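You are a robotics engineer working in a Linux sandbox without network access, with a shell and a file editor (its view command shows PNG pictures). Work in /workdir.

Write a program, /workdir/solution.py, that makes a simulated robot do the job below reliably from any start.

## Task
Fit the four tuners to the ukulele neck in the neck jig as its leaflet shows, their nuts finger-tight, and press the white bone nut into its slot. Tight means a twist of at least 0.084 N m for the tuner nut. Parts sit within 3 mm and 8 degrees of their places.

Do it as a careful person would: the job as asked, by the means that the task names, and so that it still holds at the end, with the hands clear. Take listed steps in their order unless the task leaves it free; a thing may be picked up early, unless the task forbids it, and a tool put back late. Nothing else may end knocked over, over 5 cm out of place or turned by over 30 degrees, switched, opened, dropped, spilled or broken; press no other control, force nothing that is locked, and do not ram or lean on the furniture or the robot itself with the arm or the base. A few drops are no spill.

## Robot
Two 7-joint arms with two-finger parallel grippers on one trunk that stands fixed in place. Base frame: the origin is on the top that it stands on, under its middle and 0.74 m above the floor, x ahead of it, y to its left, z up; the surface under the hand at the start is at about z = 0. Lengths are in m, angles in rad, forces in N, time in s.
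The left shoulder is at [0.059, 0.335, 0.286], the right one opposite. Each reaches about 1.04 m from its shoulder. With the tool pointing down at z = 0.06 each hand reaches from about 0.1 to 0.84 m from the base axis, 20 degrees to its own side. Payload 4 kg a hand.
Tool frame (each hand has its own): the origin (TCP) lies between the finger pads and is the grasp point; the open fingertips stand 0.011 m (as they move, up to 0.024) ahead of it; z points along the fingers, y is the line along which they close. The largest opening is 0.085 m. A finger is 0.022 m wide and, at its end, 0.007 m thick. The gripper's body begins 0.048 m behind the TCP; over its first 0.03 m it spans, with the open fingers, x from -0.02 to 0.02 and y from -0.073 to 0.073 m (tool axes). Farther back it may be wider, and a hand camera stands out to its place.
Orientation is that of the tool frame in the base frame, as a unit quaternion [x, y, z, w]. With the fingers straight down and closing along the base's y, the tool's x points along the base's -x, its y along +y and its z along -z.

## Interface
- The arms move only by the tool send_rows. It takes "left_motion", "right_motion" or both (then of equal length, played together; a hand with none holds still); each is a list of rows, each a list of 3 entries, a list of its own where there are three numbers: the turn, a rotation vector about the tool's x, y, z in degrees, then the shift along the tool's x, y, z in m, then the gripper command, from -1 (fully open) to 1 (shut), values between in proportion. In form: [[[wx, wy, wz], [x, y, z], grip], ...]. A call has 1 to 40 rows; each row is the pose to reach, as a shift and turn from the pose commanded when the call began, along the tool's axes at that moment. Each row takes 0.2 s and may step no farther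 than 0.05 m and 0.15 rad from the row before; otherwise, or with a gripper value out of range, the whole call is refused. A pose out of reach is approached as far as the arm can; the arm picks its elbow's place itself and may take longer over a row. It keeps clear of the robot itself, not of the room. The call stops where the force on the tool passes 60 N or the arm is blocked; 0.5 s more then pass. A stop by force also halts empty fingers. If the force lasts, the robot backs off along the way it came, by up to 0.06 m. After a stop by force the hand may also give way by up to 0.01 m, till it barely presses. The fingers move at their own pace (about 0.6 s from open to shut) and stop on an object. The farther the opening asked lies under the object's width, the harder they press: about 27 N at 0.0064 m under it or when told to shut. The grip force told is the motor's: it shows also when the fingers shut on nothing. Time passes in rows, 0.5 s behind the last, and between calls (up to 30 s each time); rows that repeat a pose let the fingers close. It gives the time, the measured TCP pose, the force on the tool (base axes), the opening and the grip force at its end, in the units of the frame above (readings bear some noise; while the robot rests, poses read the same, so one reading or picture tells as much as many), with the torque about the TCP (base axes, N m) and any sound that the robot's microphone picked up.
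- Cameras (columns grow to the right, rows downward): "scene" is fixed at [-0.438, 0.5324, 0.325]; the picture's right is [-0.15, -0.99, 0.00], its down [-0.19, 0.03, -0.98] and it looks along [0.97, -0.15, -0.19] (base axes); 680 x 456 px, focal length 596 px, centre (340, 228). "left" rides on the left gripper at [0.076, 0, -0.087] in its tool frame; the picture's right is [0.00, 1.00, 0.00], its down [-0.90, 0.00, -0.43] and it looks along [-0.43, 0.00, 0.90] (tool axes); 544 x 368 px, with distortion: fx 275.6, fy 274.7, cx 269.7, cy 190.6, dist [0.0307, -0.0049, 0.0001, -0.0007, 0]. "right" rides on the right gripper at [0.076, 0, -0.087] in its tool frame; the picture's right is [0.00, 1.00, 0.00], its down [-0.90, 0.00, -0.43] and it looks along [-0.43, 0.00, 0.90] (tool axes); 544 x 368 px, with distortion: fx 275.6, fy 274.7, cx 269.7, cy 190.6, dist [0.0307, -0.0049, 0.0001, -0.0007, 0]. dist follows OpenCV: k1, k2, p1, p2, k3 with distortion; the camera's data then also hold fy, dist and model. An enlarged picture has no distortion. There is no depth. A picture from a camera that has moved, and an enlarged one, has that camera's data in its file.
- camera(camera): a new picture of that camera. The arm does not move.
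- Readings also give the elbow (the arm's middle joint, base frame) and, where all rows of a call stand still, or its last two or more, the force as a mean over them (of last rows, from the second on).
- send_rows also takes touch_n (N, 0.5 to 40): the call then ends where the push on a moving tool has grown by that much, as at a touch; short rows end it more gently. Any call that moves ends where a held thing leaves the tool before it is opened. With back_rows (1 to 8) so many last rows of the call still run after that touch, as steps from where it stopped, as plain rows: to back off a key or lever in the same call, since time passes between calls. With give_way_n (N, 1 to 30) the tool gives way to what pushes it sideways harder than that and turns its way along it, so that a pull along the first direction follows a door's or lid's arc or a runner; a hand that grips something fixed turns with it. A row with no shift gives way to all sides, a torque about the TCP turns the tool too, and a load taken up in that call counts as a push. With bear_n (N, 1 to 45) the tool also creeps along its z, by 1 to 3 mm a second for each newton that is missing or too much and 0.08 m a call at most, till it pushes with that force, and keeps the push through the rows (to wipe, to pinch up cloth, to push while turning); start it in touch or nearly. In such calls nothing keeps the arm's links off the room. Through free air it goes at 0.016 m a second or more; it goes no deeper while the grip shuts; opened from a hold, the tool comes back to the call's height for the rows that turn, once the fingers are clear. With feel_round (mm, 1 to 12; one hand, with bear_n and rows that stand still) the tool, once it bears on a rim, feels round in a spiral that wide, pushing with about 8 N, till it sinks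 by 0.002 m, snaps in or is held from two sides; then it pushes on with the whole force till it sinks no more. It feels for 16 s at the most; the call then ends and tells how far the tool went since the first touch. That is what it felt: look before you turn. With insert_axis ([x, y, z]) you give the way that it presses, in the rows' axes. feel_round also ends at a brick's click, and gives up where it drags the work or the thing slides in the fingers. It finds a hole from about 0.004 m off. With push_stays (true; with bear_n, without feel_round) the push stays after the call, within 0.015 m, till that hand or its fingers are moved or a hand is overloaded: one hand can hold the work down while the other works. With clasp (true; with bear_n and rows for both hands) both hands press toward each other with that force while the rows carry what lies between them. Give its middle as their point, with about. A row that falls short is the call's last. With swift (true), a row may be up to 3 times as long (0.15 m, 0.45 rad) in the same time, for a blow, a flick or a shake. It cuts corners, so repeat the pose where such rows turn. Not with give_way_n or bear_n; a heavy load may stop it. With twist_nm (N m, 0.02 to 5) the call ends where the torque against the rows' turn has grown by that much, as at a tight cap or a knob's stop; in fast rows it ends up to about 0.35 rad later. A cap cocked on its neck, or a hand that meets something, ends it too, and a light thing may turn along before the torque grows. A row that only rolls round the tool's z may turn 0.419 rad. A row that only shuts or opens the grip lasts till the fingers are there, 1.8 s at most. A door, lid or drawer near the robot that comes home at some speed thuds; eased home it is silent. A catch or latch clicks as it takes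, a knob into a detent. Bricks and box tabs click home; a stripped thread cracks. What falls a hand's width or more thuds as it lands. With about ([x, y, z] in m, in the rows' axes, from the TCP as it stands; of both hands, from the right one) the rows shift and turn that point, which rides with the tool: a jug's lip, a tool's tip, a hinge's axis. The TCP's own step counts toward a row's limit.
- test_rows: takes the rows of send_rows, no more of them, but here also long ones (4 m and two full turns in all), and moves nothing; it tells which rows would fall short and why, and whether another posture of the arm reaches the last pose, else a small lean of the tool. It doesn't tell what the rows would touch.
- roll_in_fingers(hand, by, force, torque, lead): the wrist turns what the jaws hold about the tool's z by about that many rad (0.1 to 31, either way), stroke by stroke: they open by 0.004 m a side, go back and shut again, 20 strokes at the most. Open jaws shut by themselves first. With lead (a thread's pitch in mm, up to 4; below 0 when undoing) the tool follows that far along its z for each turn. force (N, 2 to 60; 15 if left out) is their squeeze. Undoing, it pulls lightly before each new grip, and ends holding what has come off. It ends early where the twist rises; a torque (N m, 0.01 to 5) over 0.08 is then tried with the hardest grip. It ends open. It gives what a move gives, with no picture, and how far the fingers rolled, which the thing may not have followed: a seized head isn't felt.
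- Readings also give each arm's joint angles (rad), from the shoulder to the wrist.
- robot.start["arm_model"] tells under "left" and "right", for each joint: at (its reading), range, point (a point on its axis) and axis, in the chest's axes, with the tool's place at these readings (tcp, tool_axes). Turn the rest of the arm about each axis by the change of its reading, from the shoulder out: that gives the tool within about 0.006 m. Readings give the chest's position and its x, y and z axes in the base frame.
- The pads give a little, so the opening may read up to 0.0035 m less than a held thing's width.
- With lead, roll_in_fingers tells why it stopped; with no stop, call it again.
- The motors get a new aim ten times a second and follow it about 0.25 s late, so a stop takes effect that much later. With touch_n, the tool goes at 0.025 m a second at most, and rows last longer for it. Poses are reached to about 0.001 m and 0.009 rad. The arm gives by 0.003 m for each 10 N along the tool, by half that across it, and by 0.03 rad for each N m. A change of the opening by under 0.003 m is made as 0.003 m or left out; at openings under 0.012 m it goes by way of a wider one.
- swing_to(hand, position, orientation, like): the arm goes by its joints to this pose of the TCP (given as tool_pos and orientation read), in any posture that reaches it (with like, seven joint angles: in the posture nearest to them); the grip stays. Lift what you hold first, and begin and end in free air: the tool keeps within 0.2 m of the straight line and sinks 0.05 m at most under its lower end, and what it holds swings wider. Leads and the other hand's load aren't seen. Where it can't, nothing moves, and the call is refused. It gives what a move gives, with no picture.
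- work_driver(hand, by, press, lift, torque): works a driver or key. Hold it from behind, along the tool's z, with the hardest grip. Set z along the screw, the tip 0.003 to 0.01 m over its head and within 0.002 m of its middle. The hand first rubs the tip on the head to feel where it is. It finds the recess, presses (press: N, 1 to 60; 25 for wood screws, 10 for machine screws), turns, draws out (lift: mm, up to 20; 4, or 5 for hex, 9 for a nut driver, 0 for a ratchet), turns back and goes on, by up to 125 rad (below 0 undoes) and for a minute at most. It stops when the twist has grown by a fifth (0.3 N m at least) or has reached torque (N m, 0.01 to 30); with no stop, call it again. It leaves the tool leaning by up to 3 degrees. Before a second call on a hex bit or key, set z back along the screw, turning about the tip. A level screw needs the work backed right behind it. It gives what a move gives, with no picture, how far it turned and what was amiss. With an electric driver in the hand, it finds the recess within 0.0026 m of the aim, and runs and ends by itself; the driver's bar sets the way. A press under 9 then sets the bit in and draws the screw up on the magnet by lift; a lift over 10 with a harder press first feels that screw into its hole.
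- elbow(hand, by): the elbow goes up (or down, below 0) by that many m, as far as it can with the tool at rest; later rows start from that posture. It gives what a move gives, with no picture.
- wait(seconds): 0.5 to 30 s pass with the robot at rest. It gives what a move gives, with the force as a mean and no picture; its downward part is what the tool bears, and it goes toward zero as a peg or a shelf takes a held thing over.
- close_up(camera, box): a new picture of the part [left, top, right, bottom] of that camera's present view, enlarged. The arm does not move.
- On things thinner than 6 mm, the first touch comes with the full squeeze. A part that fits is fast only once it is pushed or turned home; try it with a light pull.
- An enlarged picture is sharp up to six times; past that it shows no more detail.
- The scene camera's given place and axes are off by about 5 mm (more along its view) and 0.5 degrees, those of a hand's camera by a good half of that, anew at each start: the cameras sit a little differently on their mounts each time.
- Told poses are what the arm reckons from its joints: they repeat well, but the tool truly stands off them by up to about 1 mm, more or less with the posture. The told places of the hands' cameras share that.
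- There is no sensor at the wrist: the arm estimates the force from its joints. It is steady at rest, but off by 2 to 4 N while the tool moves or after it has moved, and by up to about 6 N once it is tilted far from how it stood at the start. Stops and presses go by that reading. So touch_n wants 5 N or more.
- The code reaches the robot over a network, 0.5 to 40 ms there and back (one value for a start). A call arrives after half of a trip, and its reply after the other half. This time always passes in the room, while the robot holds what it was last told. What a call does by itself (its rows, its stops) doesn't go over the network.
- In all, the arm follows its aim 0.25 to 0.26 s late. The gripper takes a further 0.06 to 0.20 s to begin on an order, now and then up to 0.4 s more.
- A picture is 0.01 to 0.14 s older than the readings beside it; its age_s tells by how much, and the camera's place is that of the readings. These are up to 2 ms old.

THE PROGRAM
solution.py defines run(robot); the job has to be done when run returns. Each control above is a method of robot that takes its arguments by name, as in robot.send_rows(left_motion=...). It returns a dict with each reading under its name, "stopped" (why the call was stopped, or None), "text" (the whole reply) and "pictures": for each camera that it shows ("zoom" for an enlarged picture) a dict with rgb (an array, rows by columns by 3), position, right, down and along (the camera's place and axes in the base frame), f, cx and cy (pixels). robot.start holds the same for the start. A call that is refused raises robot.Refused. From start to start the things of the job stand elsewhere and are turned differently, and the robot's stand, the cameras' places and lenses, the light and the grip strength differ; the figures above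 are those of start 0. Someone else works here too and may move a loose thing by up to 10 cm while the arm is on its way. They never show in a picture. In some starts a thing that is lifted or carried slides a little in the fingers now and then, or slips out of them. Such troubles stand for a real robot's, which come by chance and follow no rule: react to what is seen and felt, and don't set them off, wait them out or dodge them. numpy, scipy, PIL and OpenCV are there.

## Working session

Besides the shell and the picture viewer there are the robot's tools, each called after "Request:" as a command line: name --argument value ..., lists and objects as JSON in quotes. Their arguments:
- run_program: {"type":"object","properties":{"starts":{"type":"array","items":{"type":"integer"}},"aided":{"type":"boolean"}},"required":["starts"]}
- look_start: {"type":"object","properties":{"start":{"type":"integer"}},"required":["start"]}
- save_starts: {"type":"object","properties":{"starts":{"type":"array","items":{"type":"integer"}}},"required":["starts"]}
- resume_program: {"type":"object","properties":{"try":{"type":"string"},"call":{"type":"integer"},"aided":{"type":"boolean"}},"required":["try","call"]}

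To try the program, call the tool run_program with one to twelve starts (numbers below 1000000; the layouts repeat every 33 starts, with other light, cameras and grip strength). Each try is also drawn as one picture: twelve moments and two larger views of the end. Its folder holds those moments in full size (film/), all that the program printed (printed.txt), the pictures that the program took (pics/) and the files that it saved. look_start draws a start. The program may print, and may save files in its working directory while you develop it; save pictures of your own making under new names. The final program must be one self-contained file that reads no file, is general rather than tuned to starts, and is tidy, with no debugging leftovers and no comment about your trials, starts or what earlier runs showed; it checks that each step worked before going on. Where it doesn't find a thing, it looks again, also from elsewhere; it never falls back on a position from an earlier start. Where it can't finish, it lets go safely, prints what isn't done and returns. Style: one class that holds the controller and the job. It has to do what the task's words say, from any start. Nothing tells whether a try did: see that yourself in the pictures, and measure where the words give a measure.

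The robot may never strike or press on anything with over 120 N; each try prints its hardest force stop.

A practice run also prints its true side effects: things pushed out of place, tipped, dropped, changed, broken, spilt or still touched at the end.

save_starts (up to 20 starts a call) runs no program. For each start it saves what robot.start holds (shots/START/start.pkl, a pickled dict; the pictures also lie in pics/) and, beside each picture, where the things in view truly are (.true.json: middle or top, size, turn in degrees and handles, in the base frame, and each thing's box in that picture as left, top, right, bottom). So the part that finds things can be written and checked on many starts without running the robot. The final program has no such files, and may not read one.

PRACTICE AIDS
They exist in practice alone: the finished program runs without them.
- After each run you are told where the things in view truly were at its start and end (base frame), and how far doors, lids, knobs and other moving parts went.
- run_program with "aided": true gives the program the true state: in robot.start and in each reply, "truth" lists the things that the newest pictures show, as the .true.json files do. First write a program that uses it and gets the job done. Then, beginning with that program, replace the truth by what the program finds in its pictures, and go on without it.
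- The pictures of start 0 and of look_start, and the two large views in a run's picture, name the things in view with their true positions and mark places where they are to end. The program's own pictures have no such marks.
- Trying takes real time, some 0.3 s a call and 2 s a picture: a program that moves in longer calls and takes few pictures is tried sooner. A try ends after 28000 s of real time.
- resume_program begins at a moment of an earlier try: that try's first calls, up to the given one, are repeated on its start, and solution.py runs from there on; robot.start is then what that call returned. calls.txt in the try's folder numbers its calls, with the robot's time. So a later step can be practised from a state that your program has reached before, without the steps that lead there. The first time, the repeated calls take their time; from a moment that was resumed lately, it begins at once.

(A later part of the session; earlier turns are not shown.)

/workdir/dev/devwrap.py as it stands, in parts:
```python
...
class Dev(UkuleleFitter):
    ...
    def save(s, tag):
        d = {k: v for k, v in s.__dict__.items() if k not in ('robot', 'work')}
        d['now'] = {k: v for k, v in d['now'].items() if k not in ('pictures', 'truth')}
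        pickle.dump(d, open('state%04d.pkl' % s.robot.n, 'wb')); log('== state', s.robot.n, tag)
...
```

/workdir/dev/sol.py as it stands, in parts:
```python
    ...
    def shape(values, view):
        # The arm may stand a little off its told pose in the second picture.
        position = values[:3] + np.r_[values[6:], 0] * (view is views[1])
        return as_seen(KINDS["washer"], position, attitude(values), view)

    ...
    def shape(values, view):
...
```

View /workdir/runs/039_start94/film.png

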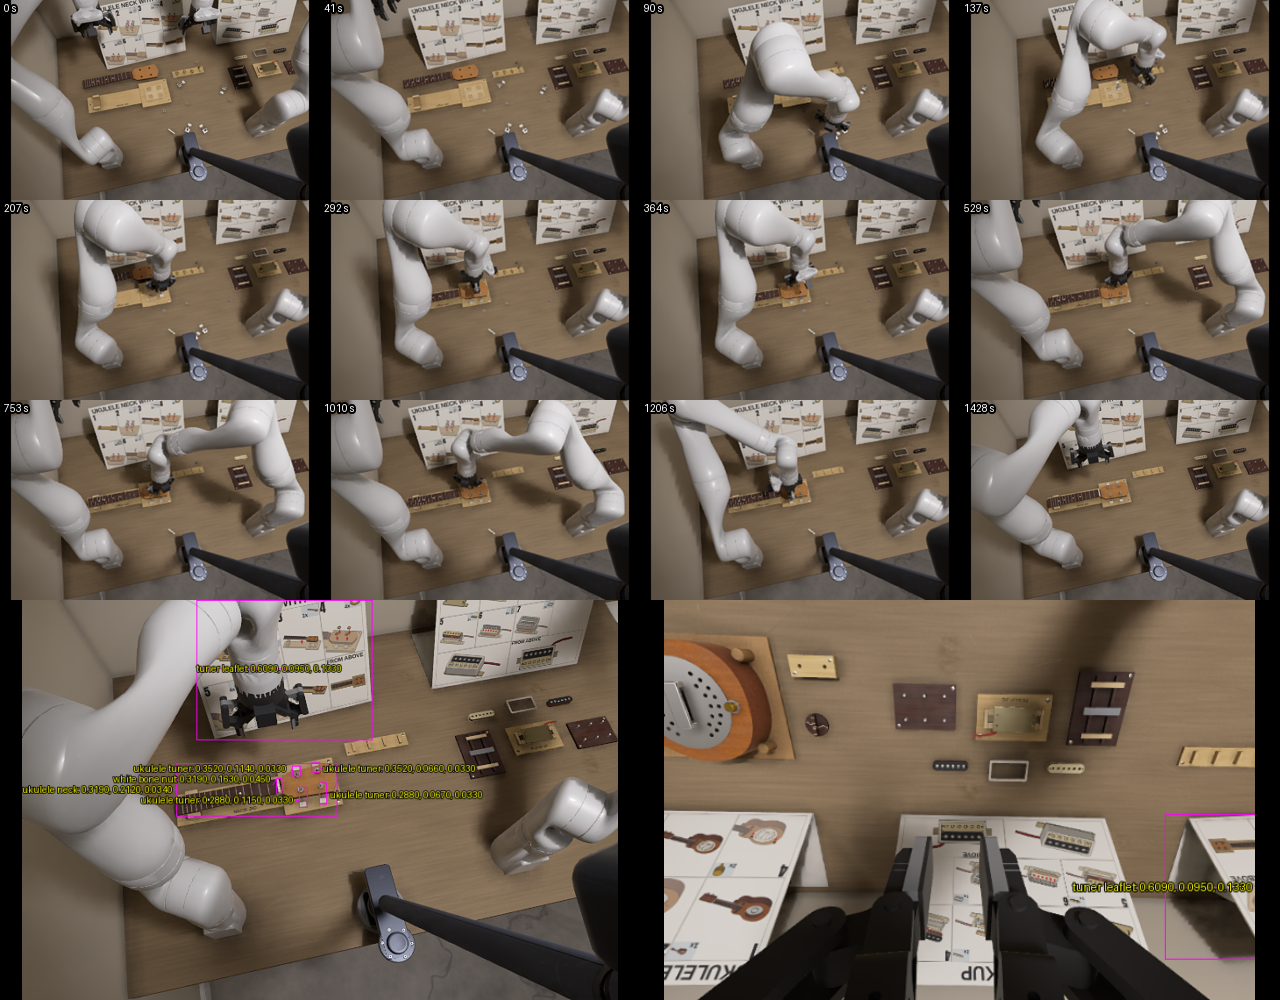

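```bash
cd /workdir; ls runs/039_start94 runs/039_start94/film; ls runs/039_start94/pics | tail -12; cat dev/last.py; tail -5 runs/039_start94/calls.txt | cut -c1-200
```

```text
runs/039_start94:
calls.txt
film
film.png
pics
printed.txt
solution.py

runs/039_start94/film:
00_0s.png
01_41s.png
02_90s.png
03_137s.png
04_207s.png
05_292s.png
06_364s.png
07_529s.png
08_753s.png
09_1010s.png
10_1206s.png
11_1428s.png
364_zoom.json
364_zoom.png
372_zoom.json
372_zoom.png
397_zoom.json
397_zoom.png
404_zoom.json
404_zoom.png
428_zoom.json
428_zoom.png
435_zoom.json
435_zoom.png
"""last.py runs... : the last hand-camera picture of each run"""
import sys,glob,cv2,numpy as np
ims=[]
for d in sys.argv[1:]:
    fs=sorted(glob.glob(d+'/pics/*zoom*.png'),key=lambda f:int(f.split('/')[-1].split('_')[0]))
    row=[]
    for f in fs[-1:]:
        im=cv2.resize(cv2.imread(f),(320,216),interpolation=cv2.INTER_AREA); cv2.putText(im,d.split('/')[-1],(3,13),0,0.45,(0,255,255),1); ims.append(im)
while len(ims)%4: ims.append(np.zeros_like(ims[0]))
cv2.imwrite('/workdir/dev/m.png',np.vstack([np.hstack(ims[i:i+4]) for i in range(0,len(ims),4)]))
387 1421.6 s send_rows
388 1424.1 s send_rows
389 1424.8 s send_rows
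390 1426.7 s send_rows
391 1428.0 s send_rows
```

```bash
cd /workdir; python3 - <<'E'
import cv2,glob,numpy as np
rows=[]
for s in (94,85):
    d=f'runs/039_start{s}'
    fs=sorted(glob.glob(d+'/pics/*zoom*.png'),key=lambda f:int(f.split('/')[-1].split('_')[0]))
    ims=[cv2.resize(cv2.imread(f),(544,368)) for f in (fs[-3],fs[-1])]
    f=sorted(glob.glob(d+'/film/*.png'))[-1]; im=cv2.imread(f); print(im.shape)
    h,w=im.shape[:2]
    ims.append(cv2.resize(im[int(.33*h):int(.62*h),int(.33*w):int(.62*w)],(544,368),interpolation=cv2.INTER_CUBIC))
    for i in ims: cv2.putText(i,str(s),(3,18),0,0.6,(0,255,255),2)
    rows.append(np.hstack(ims))
cv2.imwrite('dev/m.png',np.vstack(rows))
E
```

```text
(400, 640, 3)
(400, 640, 3)
```

View /workdir/dev/m.png

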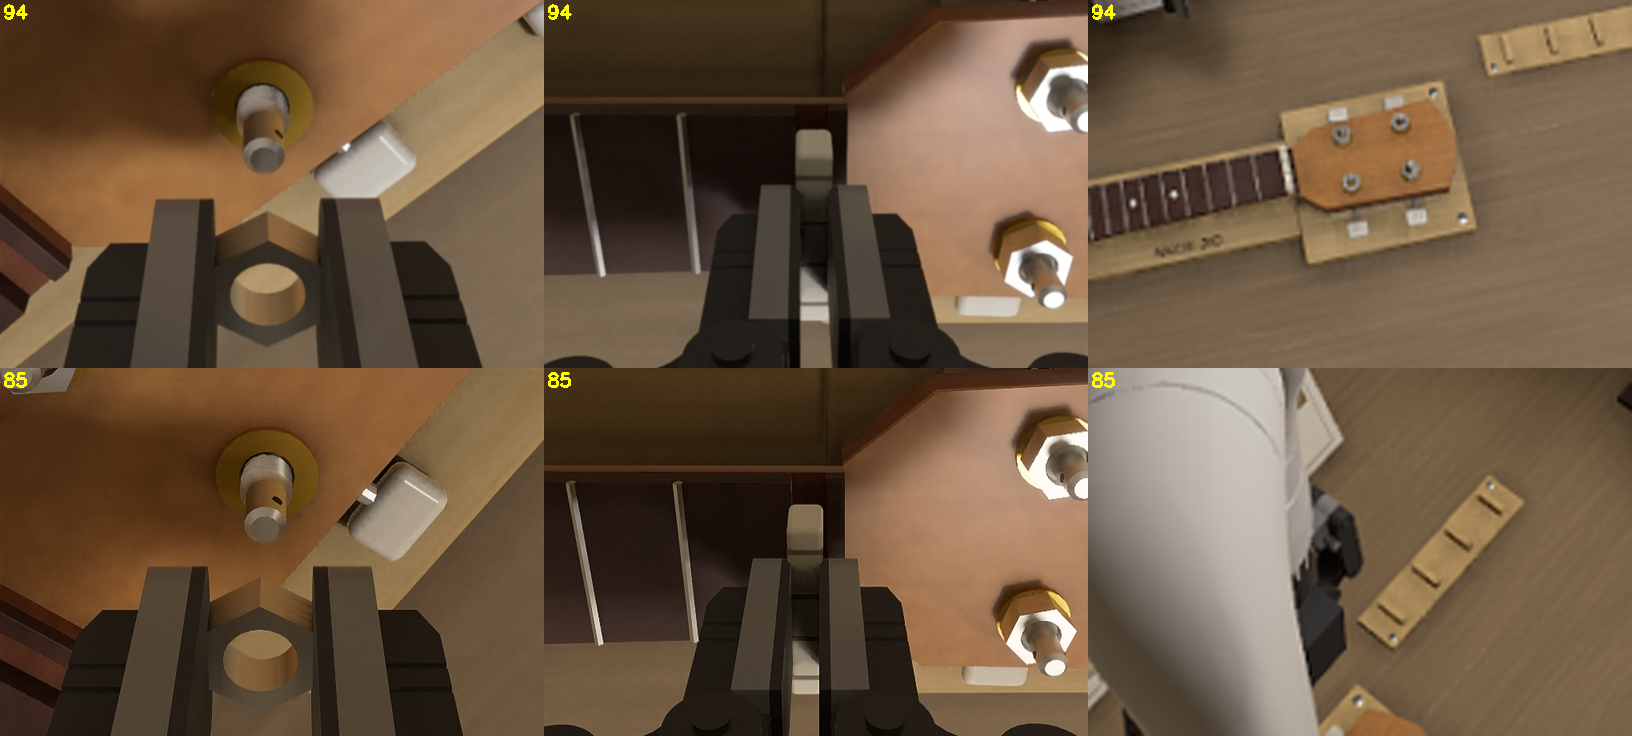

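```bash
cd /workdir; cat > solution.py <<'E'
import numpy as np
from PIL import Image
def run(robot):
    for hand in ("left", "right"):
        tcp = np.array(robot.start[hand + "_tool_pos"])
        if tcp[2] < 0.35:
            o = robot.close_up(camera=hand, box=[136, 60, 408, 244])
            Image.fromarray(o["pictures"]["zoom"]["rgb"]).save("check_%s.png" % hand)
            for t in o.get("truth", []):
                if "leaflet" not in t["name"]:
                    print(t["name"], t.get("centre", t.get("middle")), "tilt", t.get("tilt"))
E
```

```text
(no output)
```

Request:
resume_program --try "039_start94" --call 391 --aided true

```text
start 94: the program ran to its end; ended at 1428 s after 1 calls; force stops 0; side effects: none; picture: runs/040_start94/film.png
truly, at the start (base frame, m): ukulele neck middle [0.435, 0.234, 0.011], turned -88.0 degrees; ukulele tuner middle [0.1, -0.091, 0.021], turned -70.0 degrees; brass tuner washer middle [0.4, -0.042, 0.015], turned -93.0 degrees; ukulele tuner middle [0.118, -0.025, 0.021], turned -128.0 degrees; brass tuner washer middle [0.4, -0.08, 0.015], turned -90.0 degrees; ukulele tuner middle [0.267, -0.241, 0.021], turned 49.0 degrees; brass tuner washer middle [0.395, -0.118, 0.015], turned -94.0 degrees; ukulele tuner middle [0.342, -0.048, 0.021], turned -152.0 degrees; brass tuner washer middle [0.411, -0.158, 0.013], turned -74.0 degrees; tuner nut middle [0.446, -0.159, 0.003], turned -29.0 degrees; tuner nut middle [0.21, -0.258, 0.003], turned 41.0 degrees; tuner nut middle [0.222, 0.064, 0.003], turned 131.0 degrees; white bone nut middle [0.117, 0.053, 0.005], turned -49.0 degrees; tuner leaflet middle [0.609, 0.095, 0.133], turned -86.0 degrees; maple spacer middle [0.362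, -0.35, 0.016], turned -90.0 degrees; bar magnet middle [0.32, -0.35, 0.016], turned -90.0 degrees
truly, at the end (base frame, m): ukulele neck middle [0.319, 0.212, 0.034], turned -89.0 degrees; ukulele tuner middle [0.288, 0.115, 0.033], turned 88.0 degrees; brass tuner washer middle [0.34, 0.066, 0.037], turned -75.0 degrees; ukulele tuner middle [0.352, 0.114, 0.033], turned -92.0 degrees; brass tuner washer middle [0.3, 0.066, 0.037], turned -55.0 degrees; ukulele tuner middle [0.352, 0.066, 0.033], turned -92.0 degrees; brass tuner washer middle [0.3, 0.114, 0.037], turned -128.0 degrees; ukulele tuner middle [0.288, 0.067, 0.033], turned 88.0 degrees; brass tuner washer middle [0.34, 0.114, 0.037], turned -7.0 degrees; tuner nut middle [0.34, 0.114, 0.041], turned 67.0 degrees; tuner nut middle [0.3, 0.066, 0.041], turned -173.0 degrees; tuner nut middle [0.3, 0.114, 0.041], turned 25.0 degrees; tuner nut middle [0.34, 0.066, 0.041], turned 0.0 degrees; white bone nut middle [0.319, 0.163, 0.045], turned -89.0 degrees; tuner leaflet middle [0.609, 0.095, 0.133], turned -86.0 degrees
ukulele neck [0.319, 0.212, 0.034] tilt 0
ukulele tuner [0.288, 0.115, 0.033] tilt 0
brass tuner washer [0.34, 0.066, 0.037] tilt 0
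ukulele tuner [0.352, 0.114, 0.033] tilt 0
brass tuner washer [0.3, 0.066, 0.037] tilt 0
ukulele tuner [0.352, 0.066, 0.033] tilt 0
brass tuner washer [0.3, 0.114, 0.037] tilt 0
ukulele tuner [0.288, 0.067, 0.033] tilt 0
brass tuner washer [0.34, 0.114, 0.037] tilt 0
tuner nut [0.34, 0.114, 0.041] tilt 0
tuner nut [0.3, 0.066, 0.041] tilt 0
tuner nut [0.3, 0.114, 0.041] tilt 0
tuner nut [0.34, 0.066, 0.041] tilt 0
white bone nut [0.319, 0.163, 0.045] tilt 0
```

Request:
resume_program --try "039_start85" --call 374 --aided true

```text
start 85: the program ran to its end; ended at 1436 s after 1 calls; force stops 0; side effects: none; picture: runs/041_start85/film.png
truly, at the start (base frame, m): ukulele neck middle [0.413, 0.244, 0.011], turned -90.0 degrees; ukulele tuner middle [0.018, -0.256, 0.021], turned 108.0 degrees; brass tuner washer middle [0.35, -0.09, 0.015], turned -90.0 degrees; ukulele tuner middle [0.095, -0.169, 0.021], turned 26.0 degrees; brass tuner washer middle [0.362, -0.133, 0.012], turned -103.0 degrees; ukulele tuner middle [0.129, -0.021, 0.021], turned 155.0 degrees; brass tuner washer middle [0.35, -0.17, 0.015], turned -90.0 degrees; ukulele tuner middle [0.356, -0.291, 0.021], turned 61.0 degrees; brass tuner washer middle [0.35, -0.21, 0.015], turned -90.0 degrees; tuner nut middle [0.147, 0.037, 0.003], turned 176.0 degrees; tuner nut middle [0.364, -0.041, 0.003], turned 135.0 degrees; tuner nut middle [0.41, -0.223, 0.003], turned -67.0 degrees; tuner nut middle [0.16, -0.123, 0.003], turned 34.0 degrees; white bone nut middle [0.174, -0.231, 0.005], turned 89.0 degrees; tuner leaflet middle [0.571, 0.032, 0.133], turned -89.0 degrees; maple spacer middle [0.312, -0.4, 0.016], turned -90.0 degrees
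truly, at the end (base frame, m): ukulele neck middle [0.268, 0.162, 0.034], turned -89.0 degrees; ukulele tuner middle [0.238, 0.065, 0.033], turned 87.0 degrees; brass tuner washer middle [0.29, 0.016, 0.037], turned -88.0 degrees; ukulele tuner middle [0.238, 0.017, 0.033], turned 88.0 degrees; brass tuner washer middle [0.25, 0.064, 0.037], turned -20.0 degrees; ukulele tuner middle [0.302, 0.016, 0.033], turned -92.0 degrees; brass tuner washer middle [0.25, 0.016, 0.037], turned -87.0 degrees; ukulele tuner middle [0.302, 0.064, 0.033], turned -92.0 degrees; brass tuner washer middle [0.29, 0.064, 0.037], turned -53.0 degrees; tuner nut middle [0.29, 0.016, 0.041], turned 121.0 degrees; tuner nut middle [0.25, 0.016, 0.041], turned -110.0 degrees; tuner nut middle [0.29, 0.064, 0.041], turned -171.0 degrees; tuner nut middle [0.25, 0.064, 0.041], turned 133.0 degrees; white bone nut middle [0.269, 0.113, 0.045], turned 90.0 degrees; tuner leaflet middle [0.571, 0.032, 0.133], turned -89.0 degrees
ukulele neck [0.268, 0.162, 0.034] tilt 0
ukulele tuner [0.238, 0.065, 0.033] tilt 0
brass tuner washer [0.29, 0.016, 0.037] tilt 0
ukulele tuner [0.238, 0.017, 0.033] tilt 0
brass tuner washer [0.25, 0.064, 0.037] tilt 0
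ukulele tuner [0.302, 0.016, 0.033] tilt 0
brass tuner washer [0.25, 0.016, 0.037] tilt 0
ukulele tuner [0.302, 0.064, 0.033] tilt 0
brass tuner washer [0.29, 0.064, 0.037] tilt 0
tuner nut [0.29, 0.016, 0.041] tilt 0
tuner nut [0.25, 0.016, 0.041] tilt 0
tuner nut [0.29, 0.064, 0.041] tilt 0
tuner nut [0.25, 0.064, 0.041] tilt 0
white bone nut [0.269, 0.113, 0.045] tilt 0
```

```bash
cd /workdir; cp /tmp/final_039.py solution.py; md5sum solution.py runs/039_start95/solution.py; ls runs | tail -3; ls runs/04*/
```

```text
686deb4934e7655b58920bec690c4d1d  solution.py
686deb4934e7655b58920bec690c4d1d  runs/039_start95/solution.py
039_start95
040_start94
041_start85
runs/040_start94/:
calls.txt
check_left.png
film
film.png
pics
printed.txt
solution.py

runs/041_start85/:
calls.txt
check_left.png
film
film.png
pics
printed.txt
solution.py
```

```bash
cd /workdir; head -12 runs/039_start89/calls.txt | cut -c1-200; for s in 84 85 86 87 88 89 90 91 92 93 94 95; do echo -n "$s: pics $(ls runs/039_start$s/pics/*zoom.png | wc -l) | "; awk '{print $4}' runs/039_start$s/calls.txt | sort | uniq -c | tr -s ' \n' ' '; echo "| $(cat runs/039_start$s/printed.txt | tr '\n' ' ')"; done; grep -n -i "start [0-9]\|trial\|earlier run\|debug\|truth\|pickle\|TODO \|\.pkl" solution.py; grep -n "^class \|^import\|^from" solution.py; sed -n 1,20p solution.py; cat runs/039_start89/pics/$(ls runs/039_start89/pics | grep zoom.json | head -1)
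```

```text
1 1.5 s send_rows
2 3.6 s swing_to
3 5.0 s send_rows
4 8.8 s swing_to
5 10.5 s swing_to
6 10.5 s close_up
7 12.3 s swing_to
8 14.5 s send_rows
9 16.5 s swing_to
10 19.5 s swing_to
11 19.5 s close_up
12 27.0 s swing_to
84: pics 62 |  62 close_up 28 roll_in_fingers 223 send_rows 59 swing_to | The tuners and the bone nut are fitted. 
85: pics 59 |  59 close_up 28 roll_in_fingers 223 send_rows 64 swing_to | The tuners and the bone nut are fitted. 
86: pics 58 |  58 close_up 28 roll_in_fingers 220 send_rows 47 swing_to | The tuners and the bone nut are fitted. 
87: pics 64 |  64 close_up 28 roll_in_fingers 243 send_rows 54 swing_to | The tuners and the bone nut are fitted. 
88: pics 64 |  64 close_up 28 roll_in_fingers 248 send_rows 65 swing_to | The tuners and the bone nut are fitted. 
89: pics 78 |  78 close_up 28 roll_in_fingers 307 send_rows 67 swing_to | The tuners and the bone nut are fitted. 
90: pics 58 |  58 close_up 28 roll_in_fingers 211 send_rows 54 swing_to | The tuners and the bone nut are fitted. 
91: pics 69 |  69 close_up 28 roll_in_fingers 263 send_rows 66 swing_to | The tuners and the bone nut are fitted. 
92: pics 67 |  67 close_up 28 roll_in_fingers 223 send_rows 61 swing_to | The tuners and the bone nut are fitted. 
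93: pics 65 |  65 close_up 28 roll_in_fingers 248 send_rows 60 swing_to | The tuners and the bone nut are fitted. 
94: pics 72 |  72 close_up 28 roll_in_fingers 232 send_rows 59 swing_to | The tuners and the bone nut are fitted. 
95: pics 69 |  69 close_up 28 roll_in_fingers 262 send_rows 69 swing_to | The tuners and the bone nut are fitted. 
456:        def misses(trial):
457:            return np.concatenate([np.sum((project(v, shape(trial, v)[:, :3]) - at) * outward, 1)
7:import itertools
8:from types import SimpleNamespace
10:import cv2
11:import numpy as np
12:from scipy import ndimage, optimize
13:from scipy.spatial.transform import Rotation
601:class UkuleleFitter:
"""Fit four tuners, their washers and nuts, and the bone nut to a ukulele neck.

Parts are found by matching their outlines in the pictures of the hand cameras.
Each camera is calibrated on the jig, and every part is measured again in the
fingers, right above its place, before it is put in.
"""
import itertools
from types import SimpleNamespace

import cv2
import numpy as np
from scipy import ndimage, optimize
from scipy.spatial.transform import Rotation

MM = 0.001
UP = np.array([0.0, 0.0, 1.0])
HANDS = ("left", "right")


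# ---------------------------------------------------------------- geometry
{"position": [0.288, 0.1133, 0.5143], "right": [-0.0032, 1.0, 0.0022], "down": [0.9988, 0.0031, 0.0479], "along": [0.0479, 0.0024, -0.9988], "f": 280.6, "cx": 269.2, "cy": 192.1, "age_s": 0.019}
```

```bash
cd /workdir; python3 - <<'E'
import cv2,glob,numpy as np
d='runs/039_start89'
fs=sorted(glob.glob(d+'/pics/*zoom*.png'),key=lambda f:int(f.split('/')[-1].split('_')[0]))[10:]
ims=[]
for f in fs:
    im=cv2.resize(cv2.imread(f),(176,119),interpolation=cv2.INTER_AREA); cv2.putText(im,f.split('/')[-1].split('_')[0],(3,13),0,0.45,(0,255,255),1); ims.append(im)
while len(ims)%9: ims.append(np.zeros_like(ims[0]))
cv2.imwrite('dev/m.png',np.vstack([np.hstack(ims[i:i+9]) for i in range(0,len(ims),9)])); print(len(fs))
E
```

```text
68
```

View /workdir/dev/m.png

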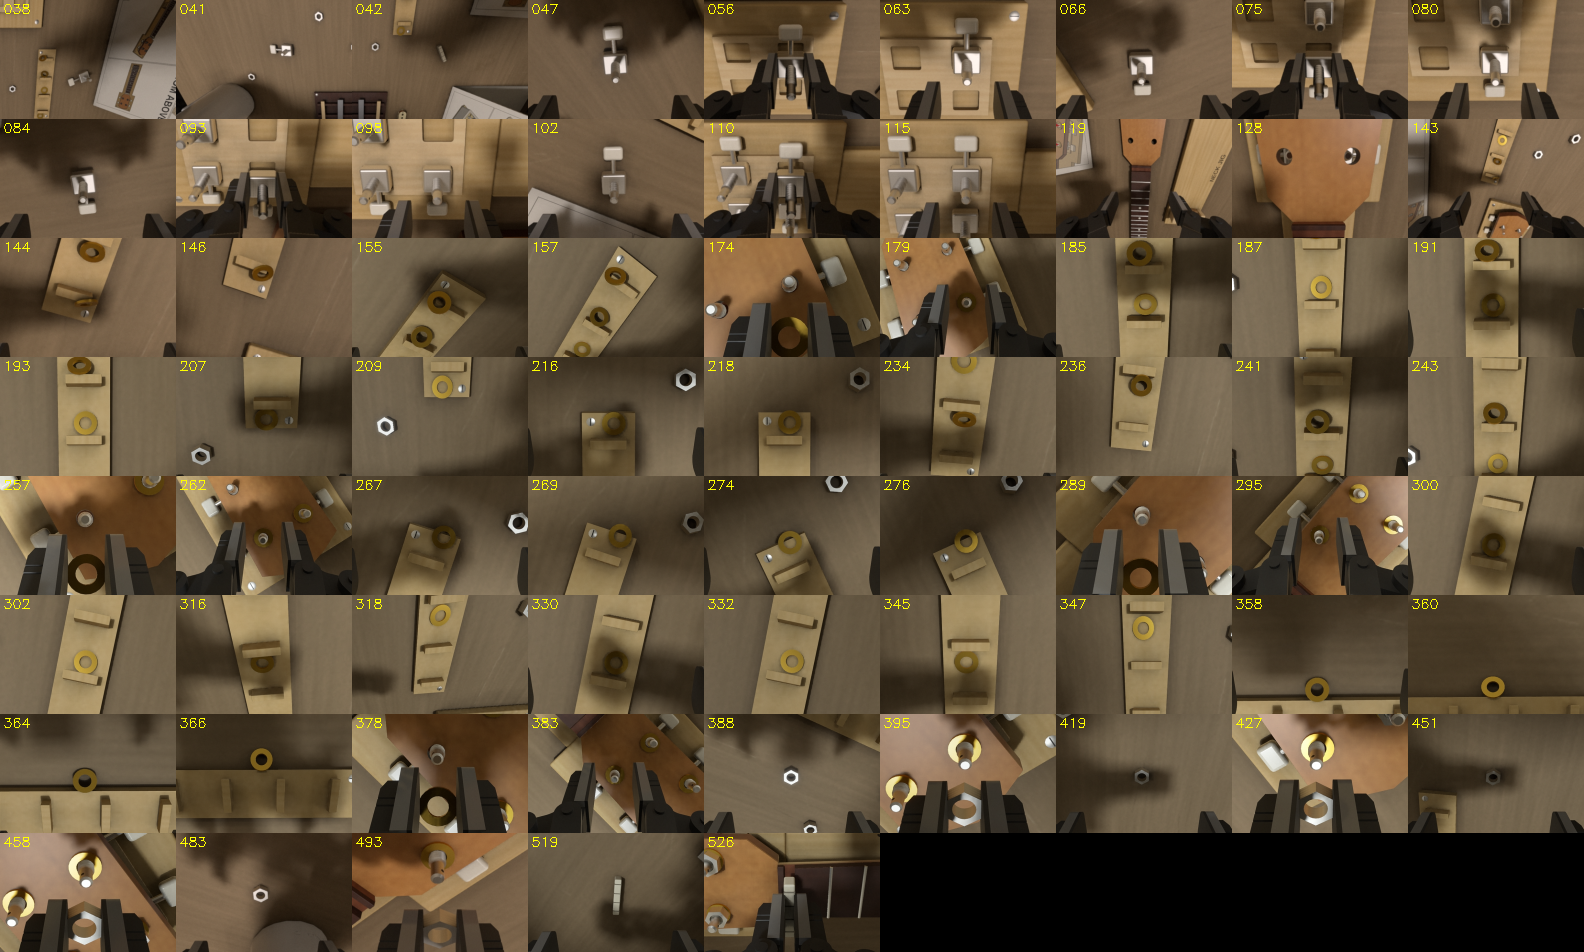

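```bash
cd /workdir; python3 - <<'E'
import cv2,glob,numpy as np
for name,starts in (('m',(87,88,91,93)),('m2',(95,92,94,84))):
  rows=[]
  for s in starts:
    d=f'runs/039_start{s}'
    fs=sorted(glob.glob(d+'/pics/*zoom*.png'),key=lambda f:int(f.split('/')[-1].split('_')[0]))[13:]
    ims=[]
    for f in fs:
        im=cv2.resize(cv2.imread(f),(112,76),interpolation=cv2.INTER_AREA); cv2.putText(im,(f'S{s} ' if f==fs[0] else '')+f.split('/')[-1].split('_')[0],(2,11),0,0.38,(0,255,255),1); ims.append(im)
    while len(ims)%15: ims.append(np.zeros_like(ims[0]))
    rows+= [np.hstack(ims[i:i+15]) for i in range(0,len(ims),15)]+[np.full((6,112*15,3),255,np.uint8)]
  cv2.imwrite(f'dev/{name}.png',np.vstack(rows))
E
```

```text
(no output)
```

View /workdir/dev/m.png

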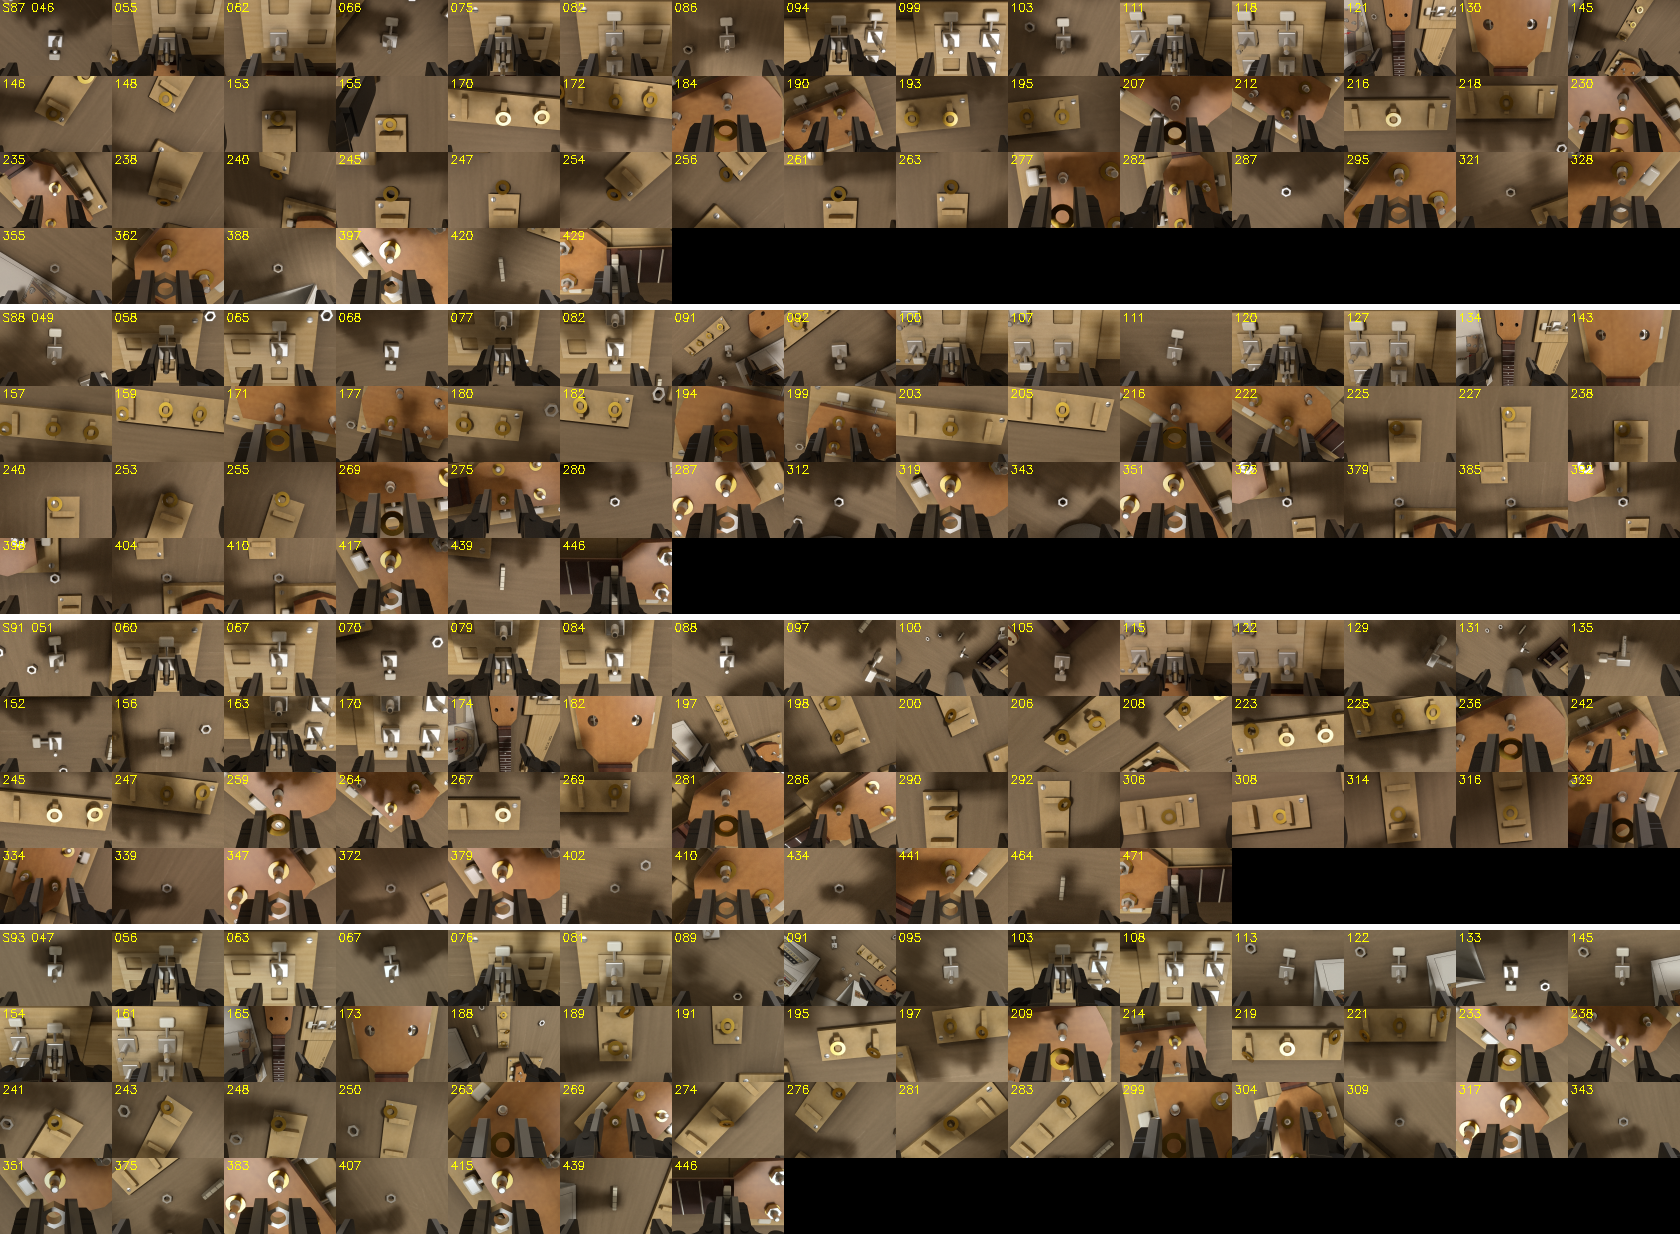

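View /workdir/dev/m2.png

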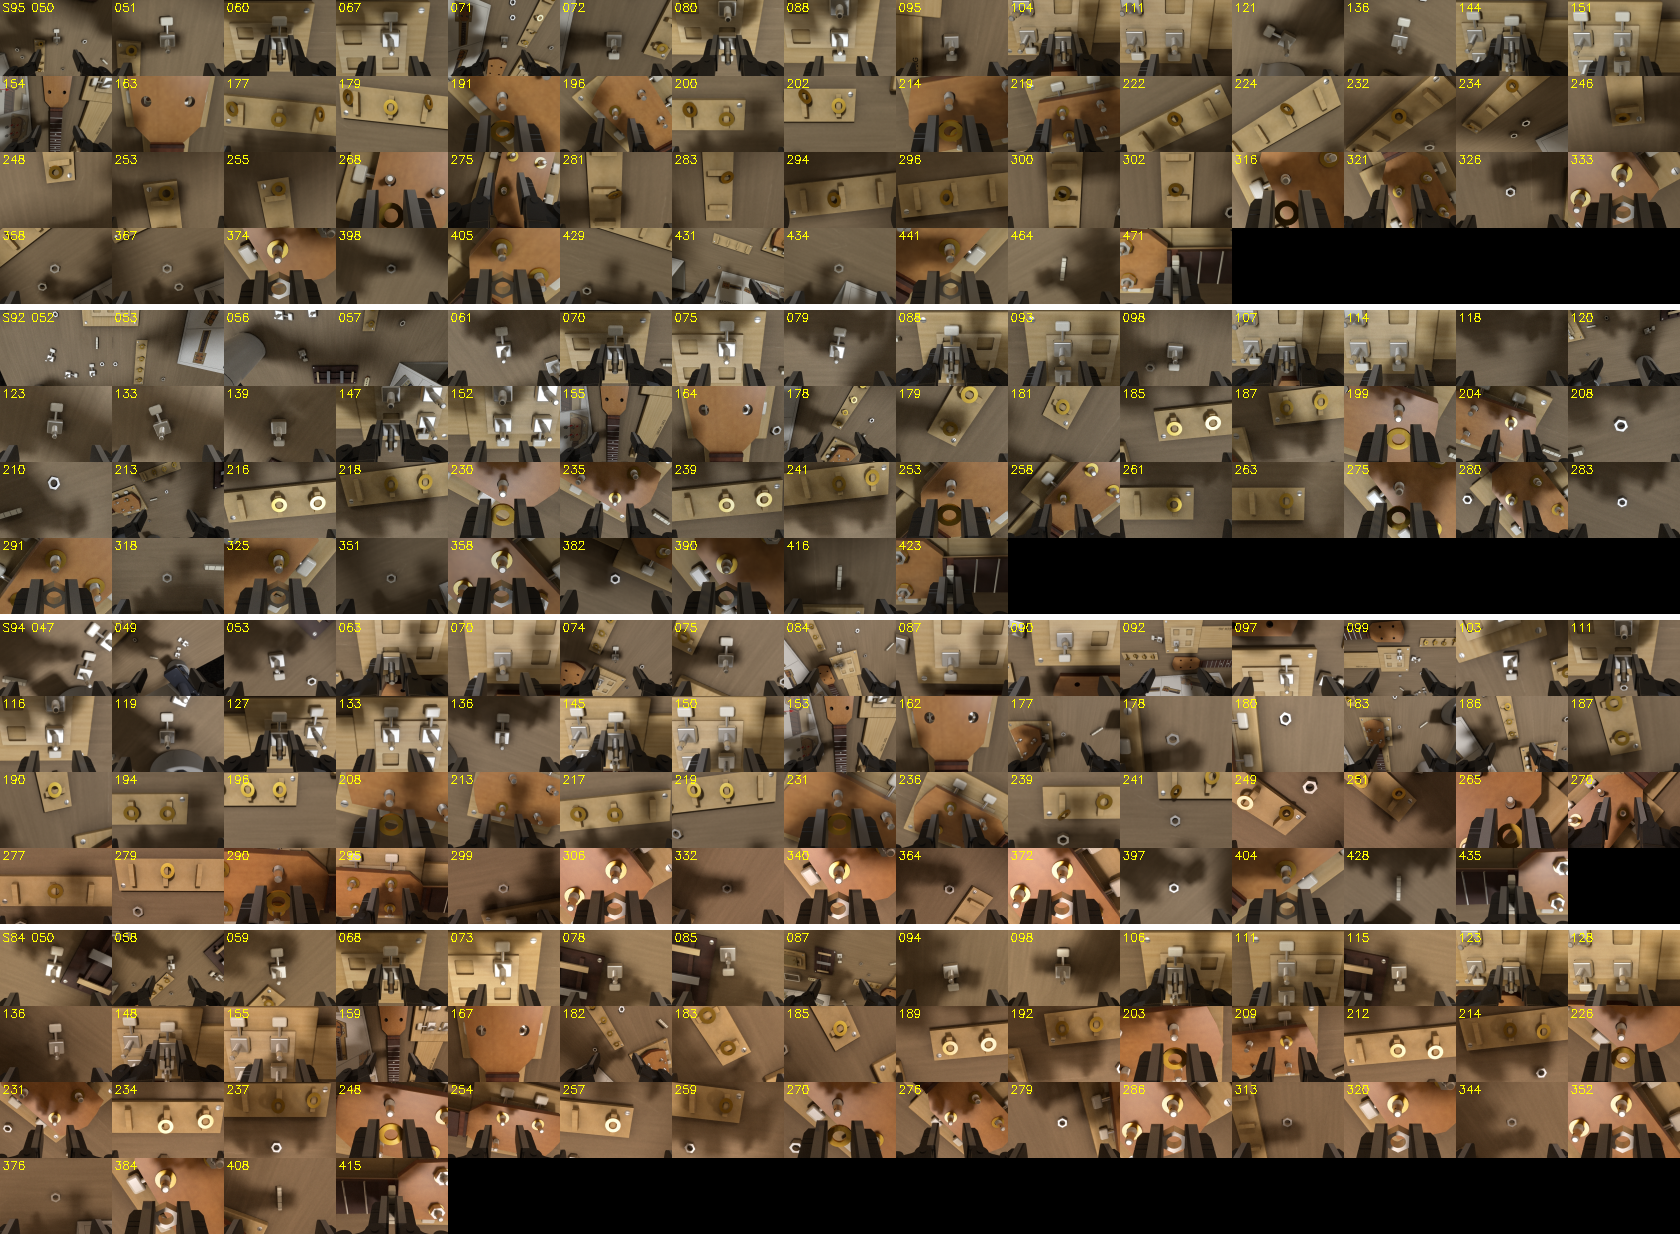

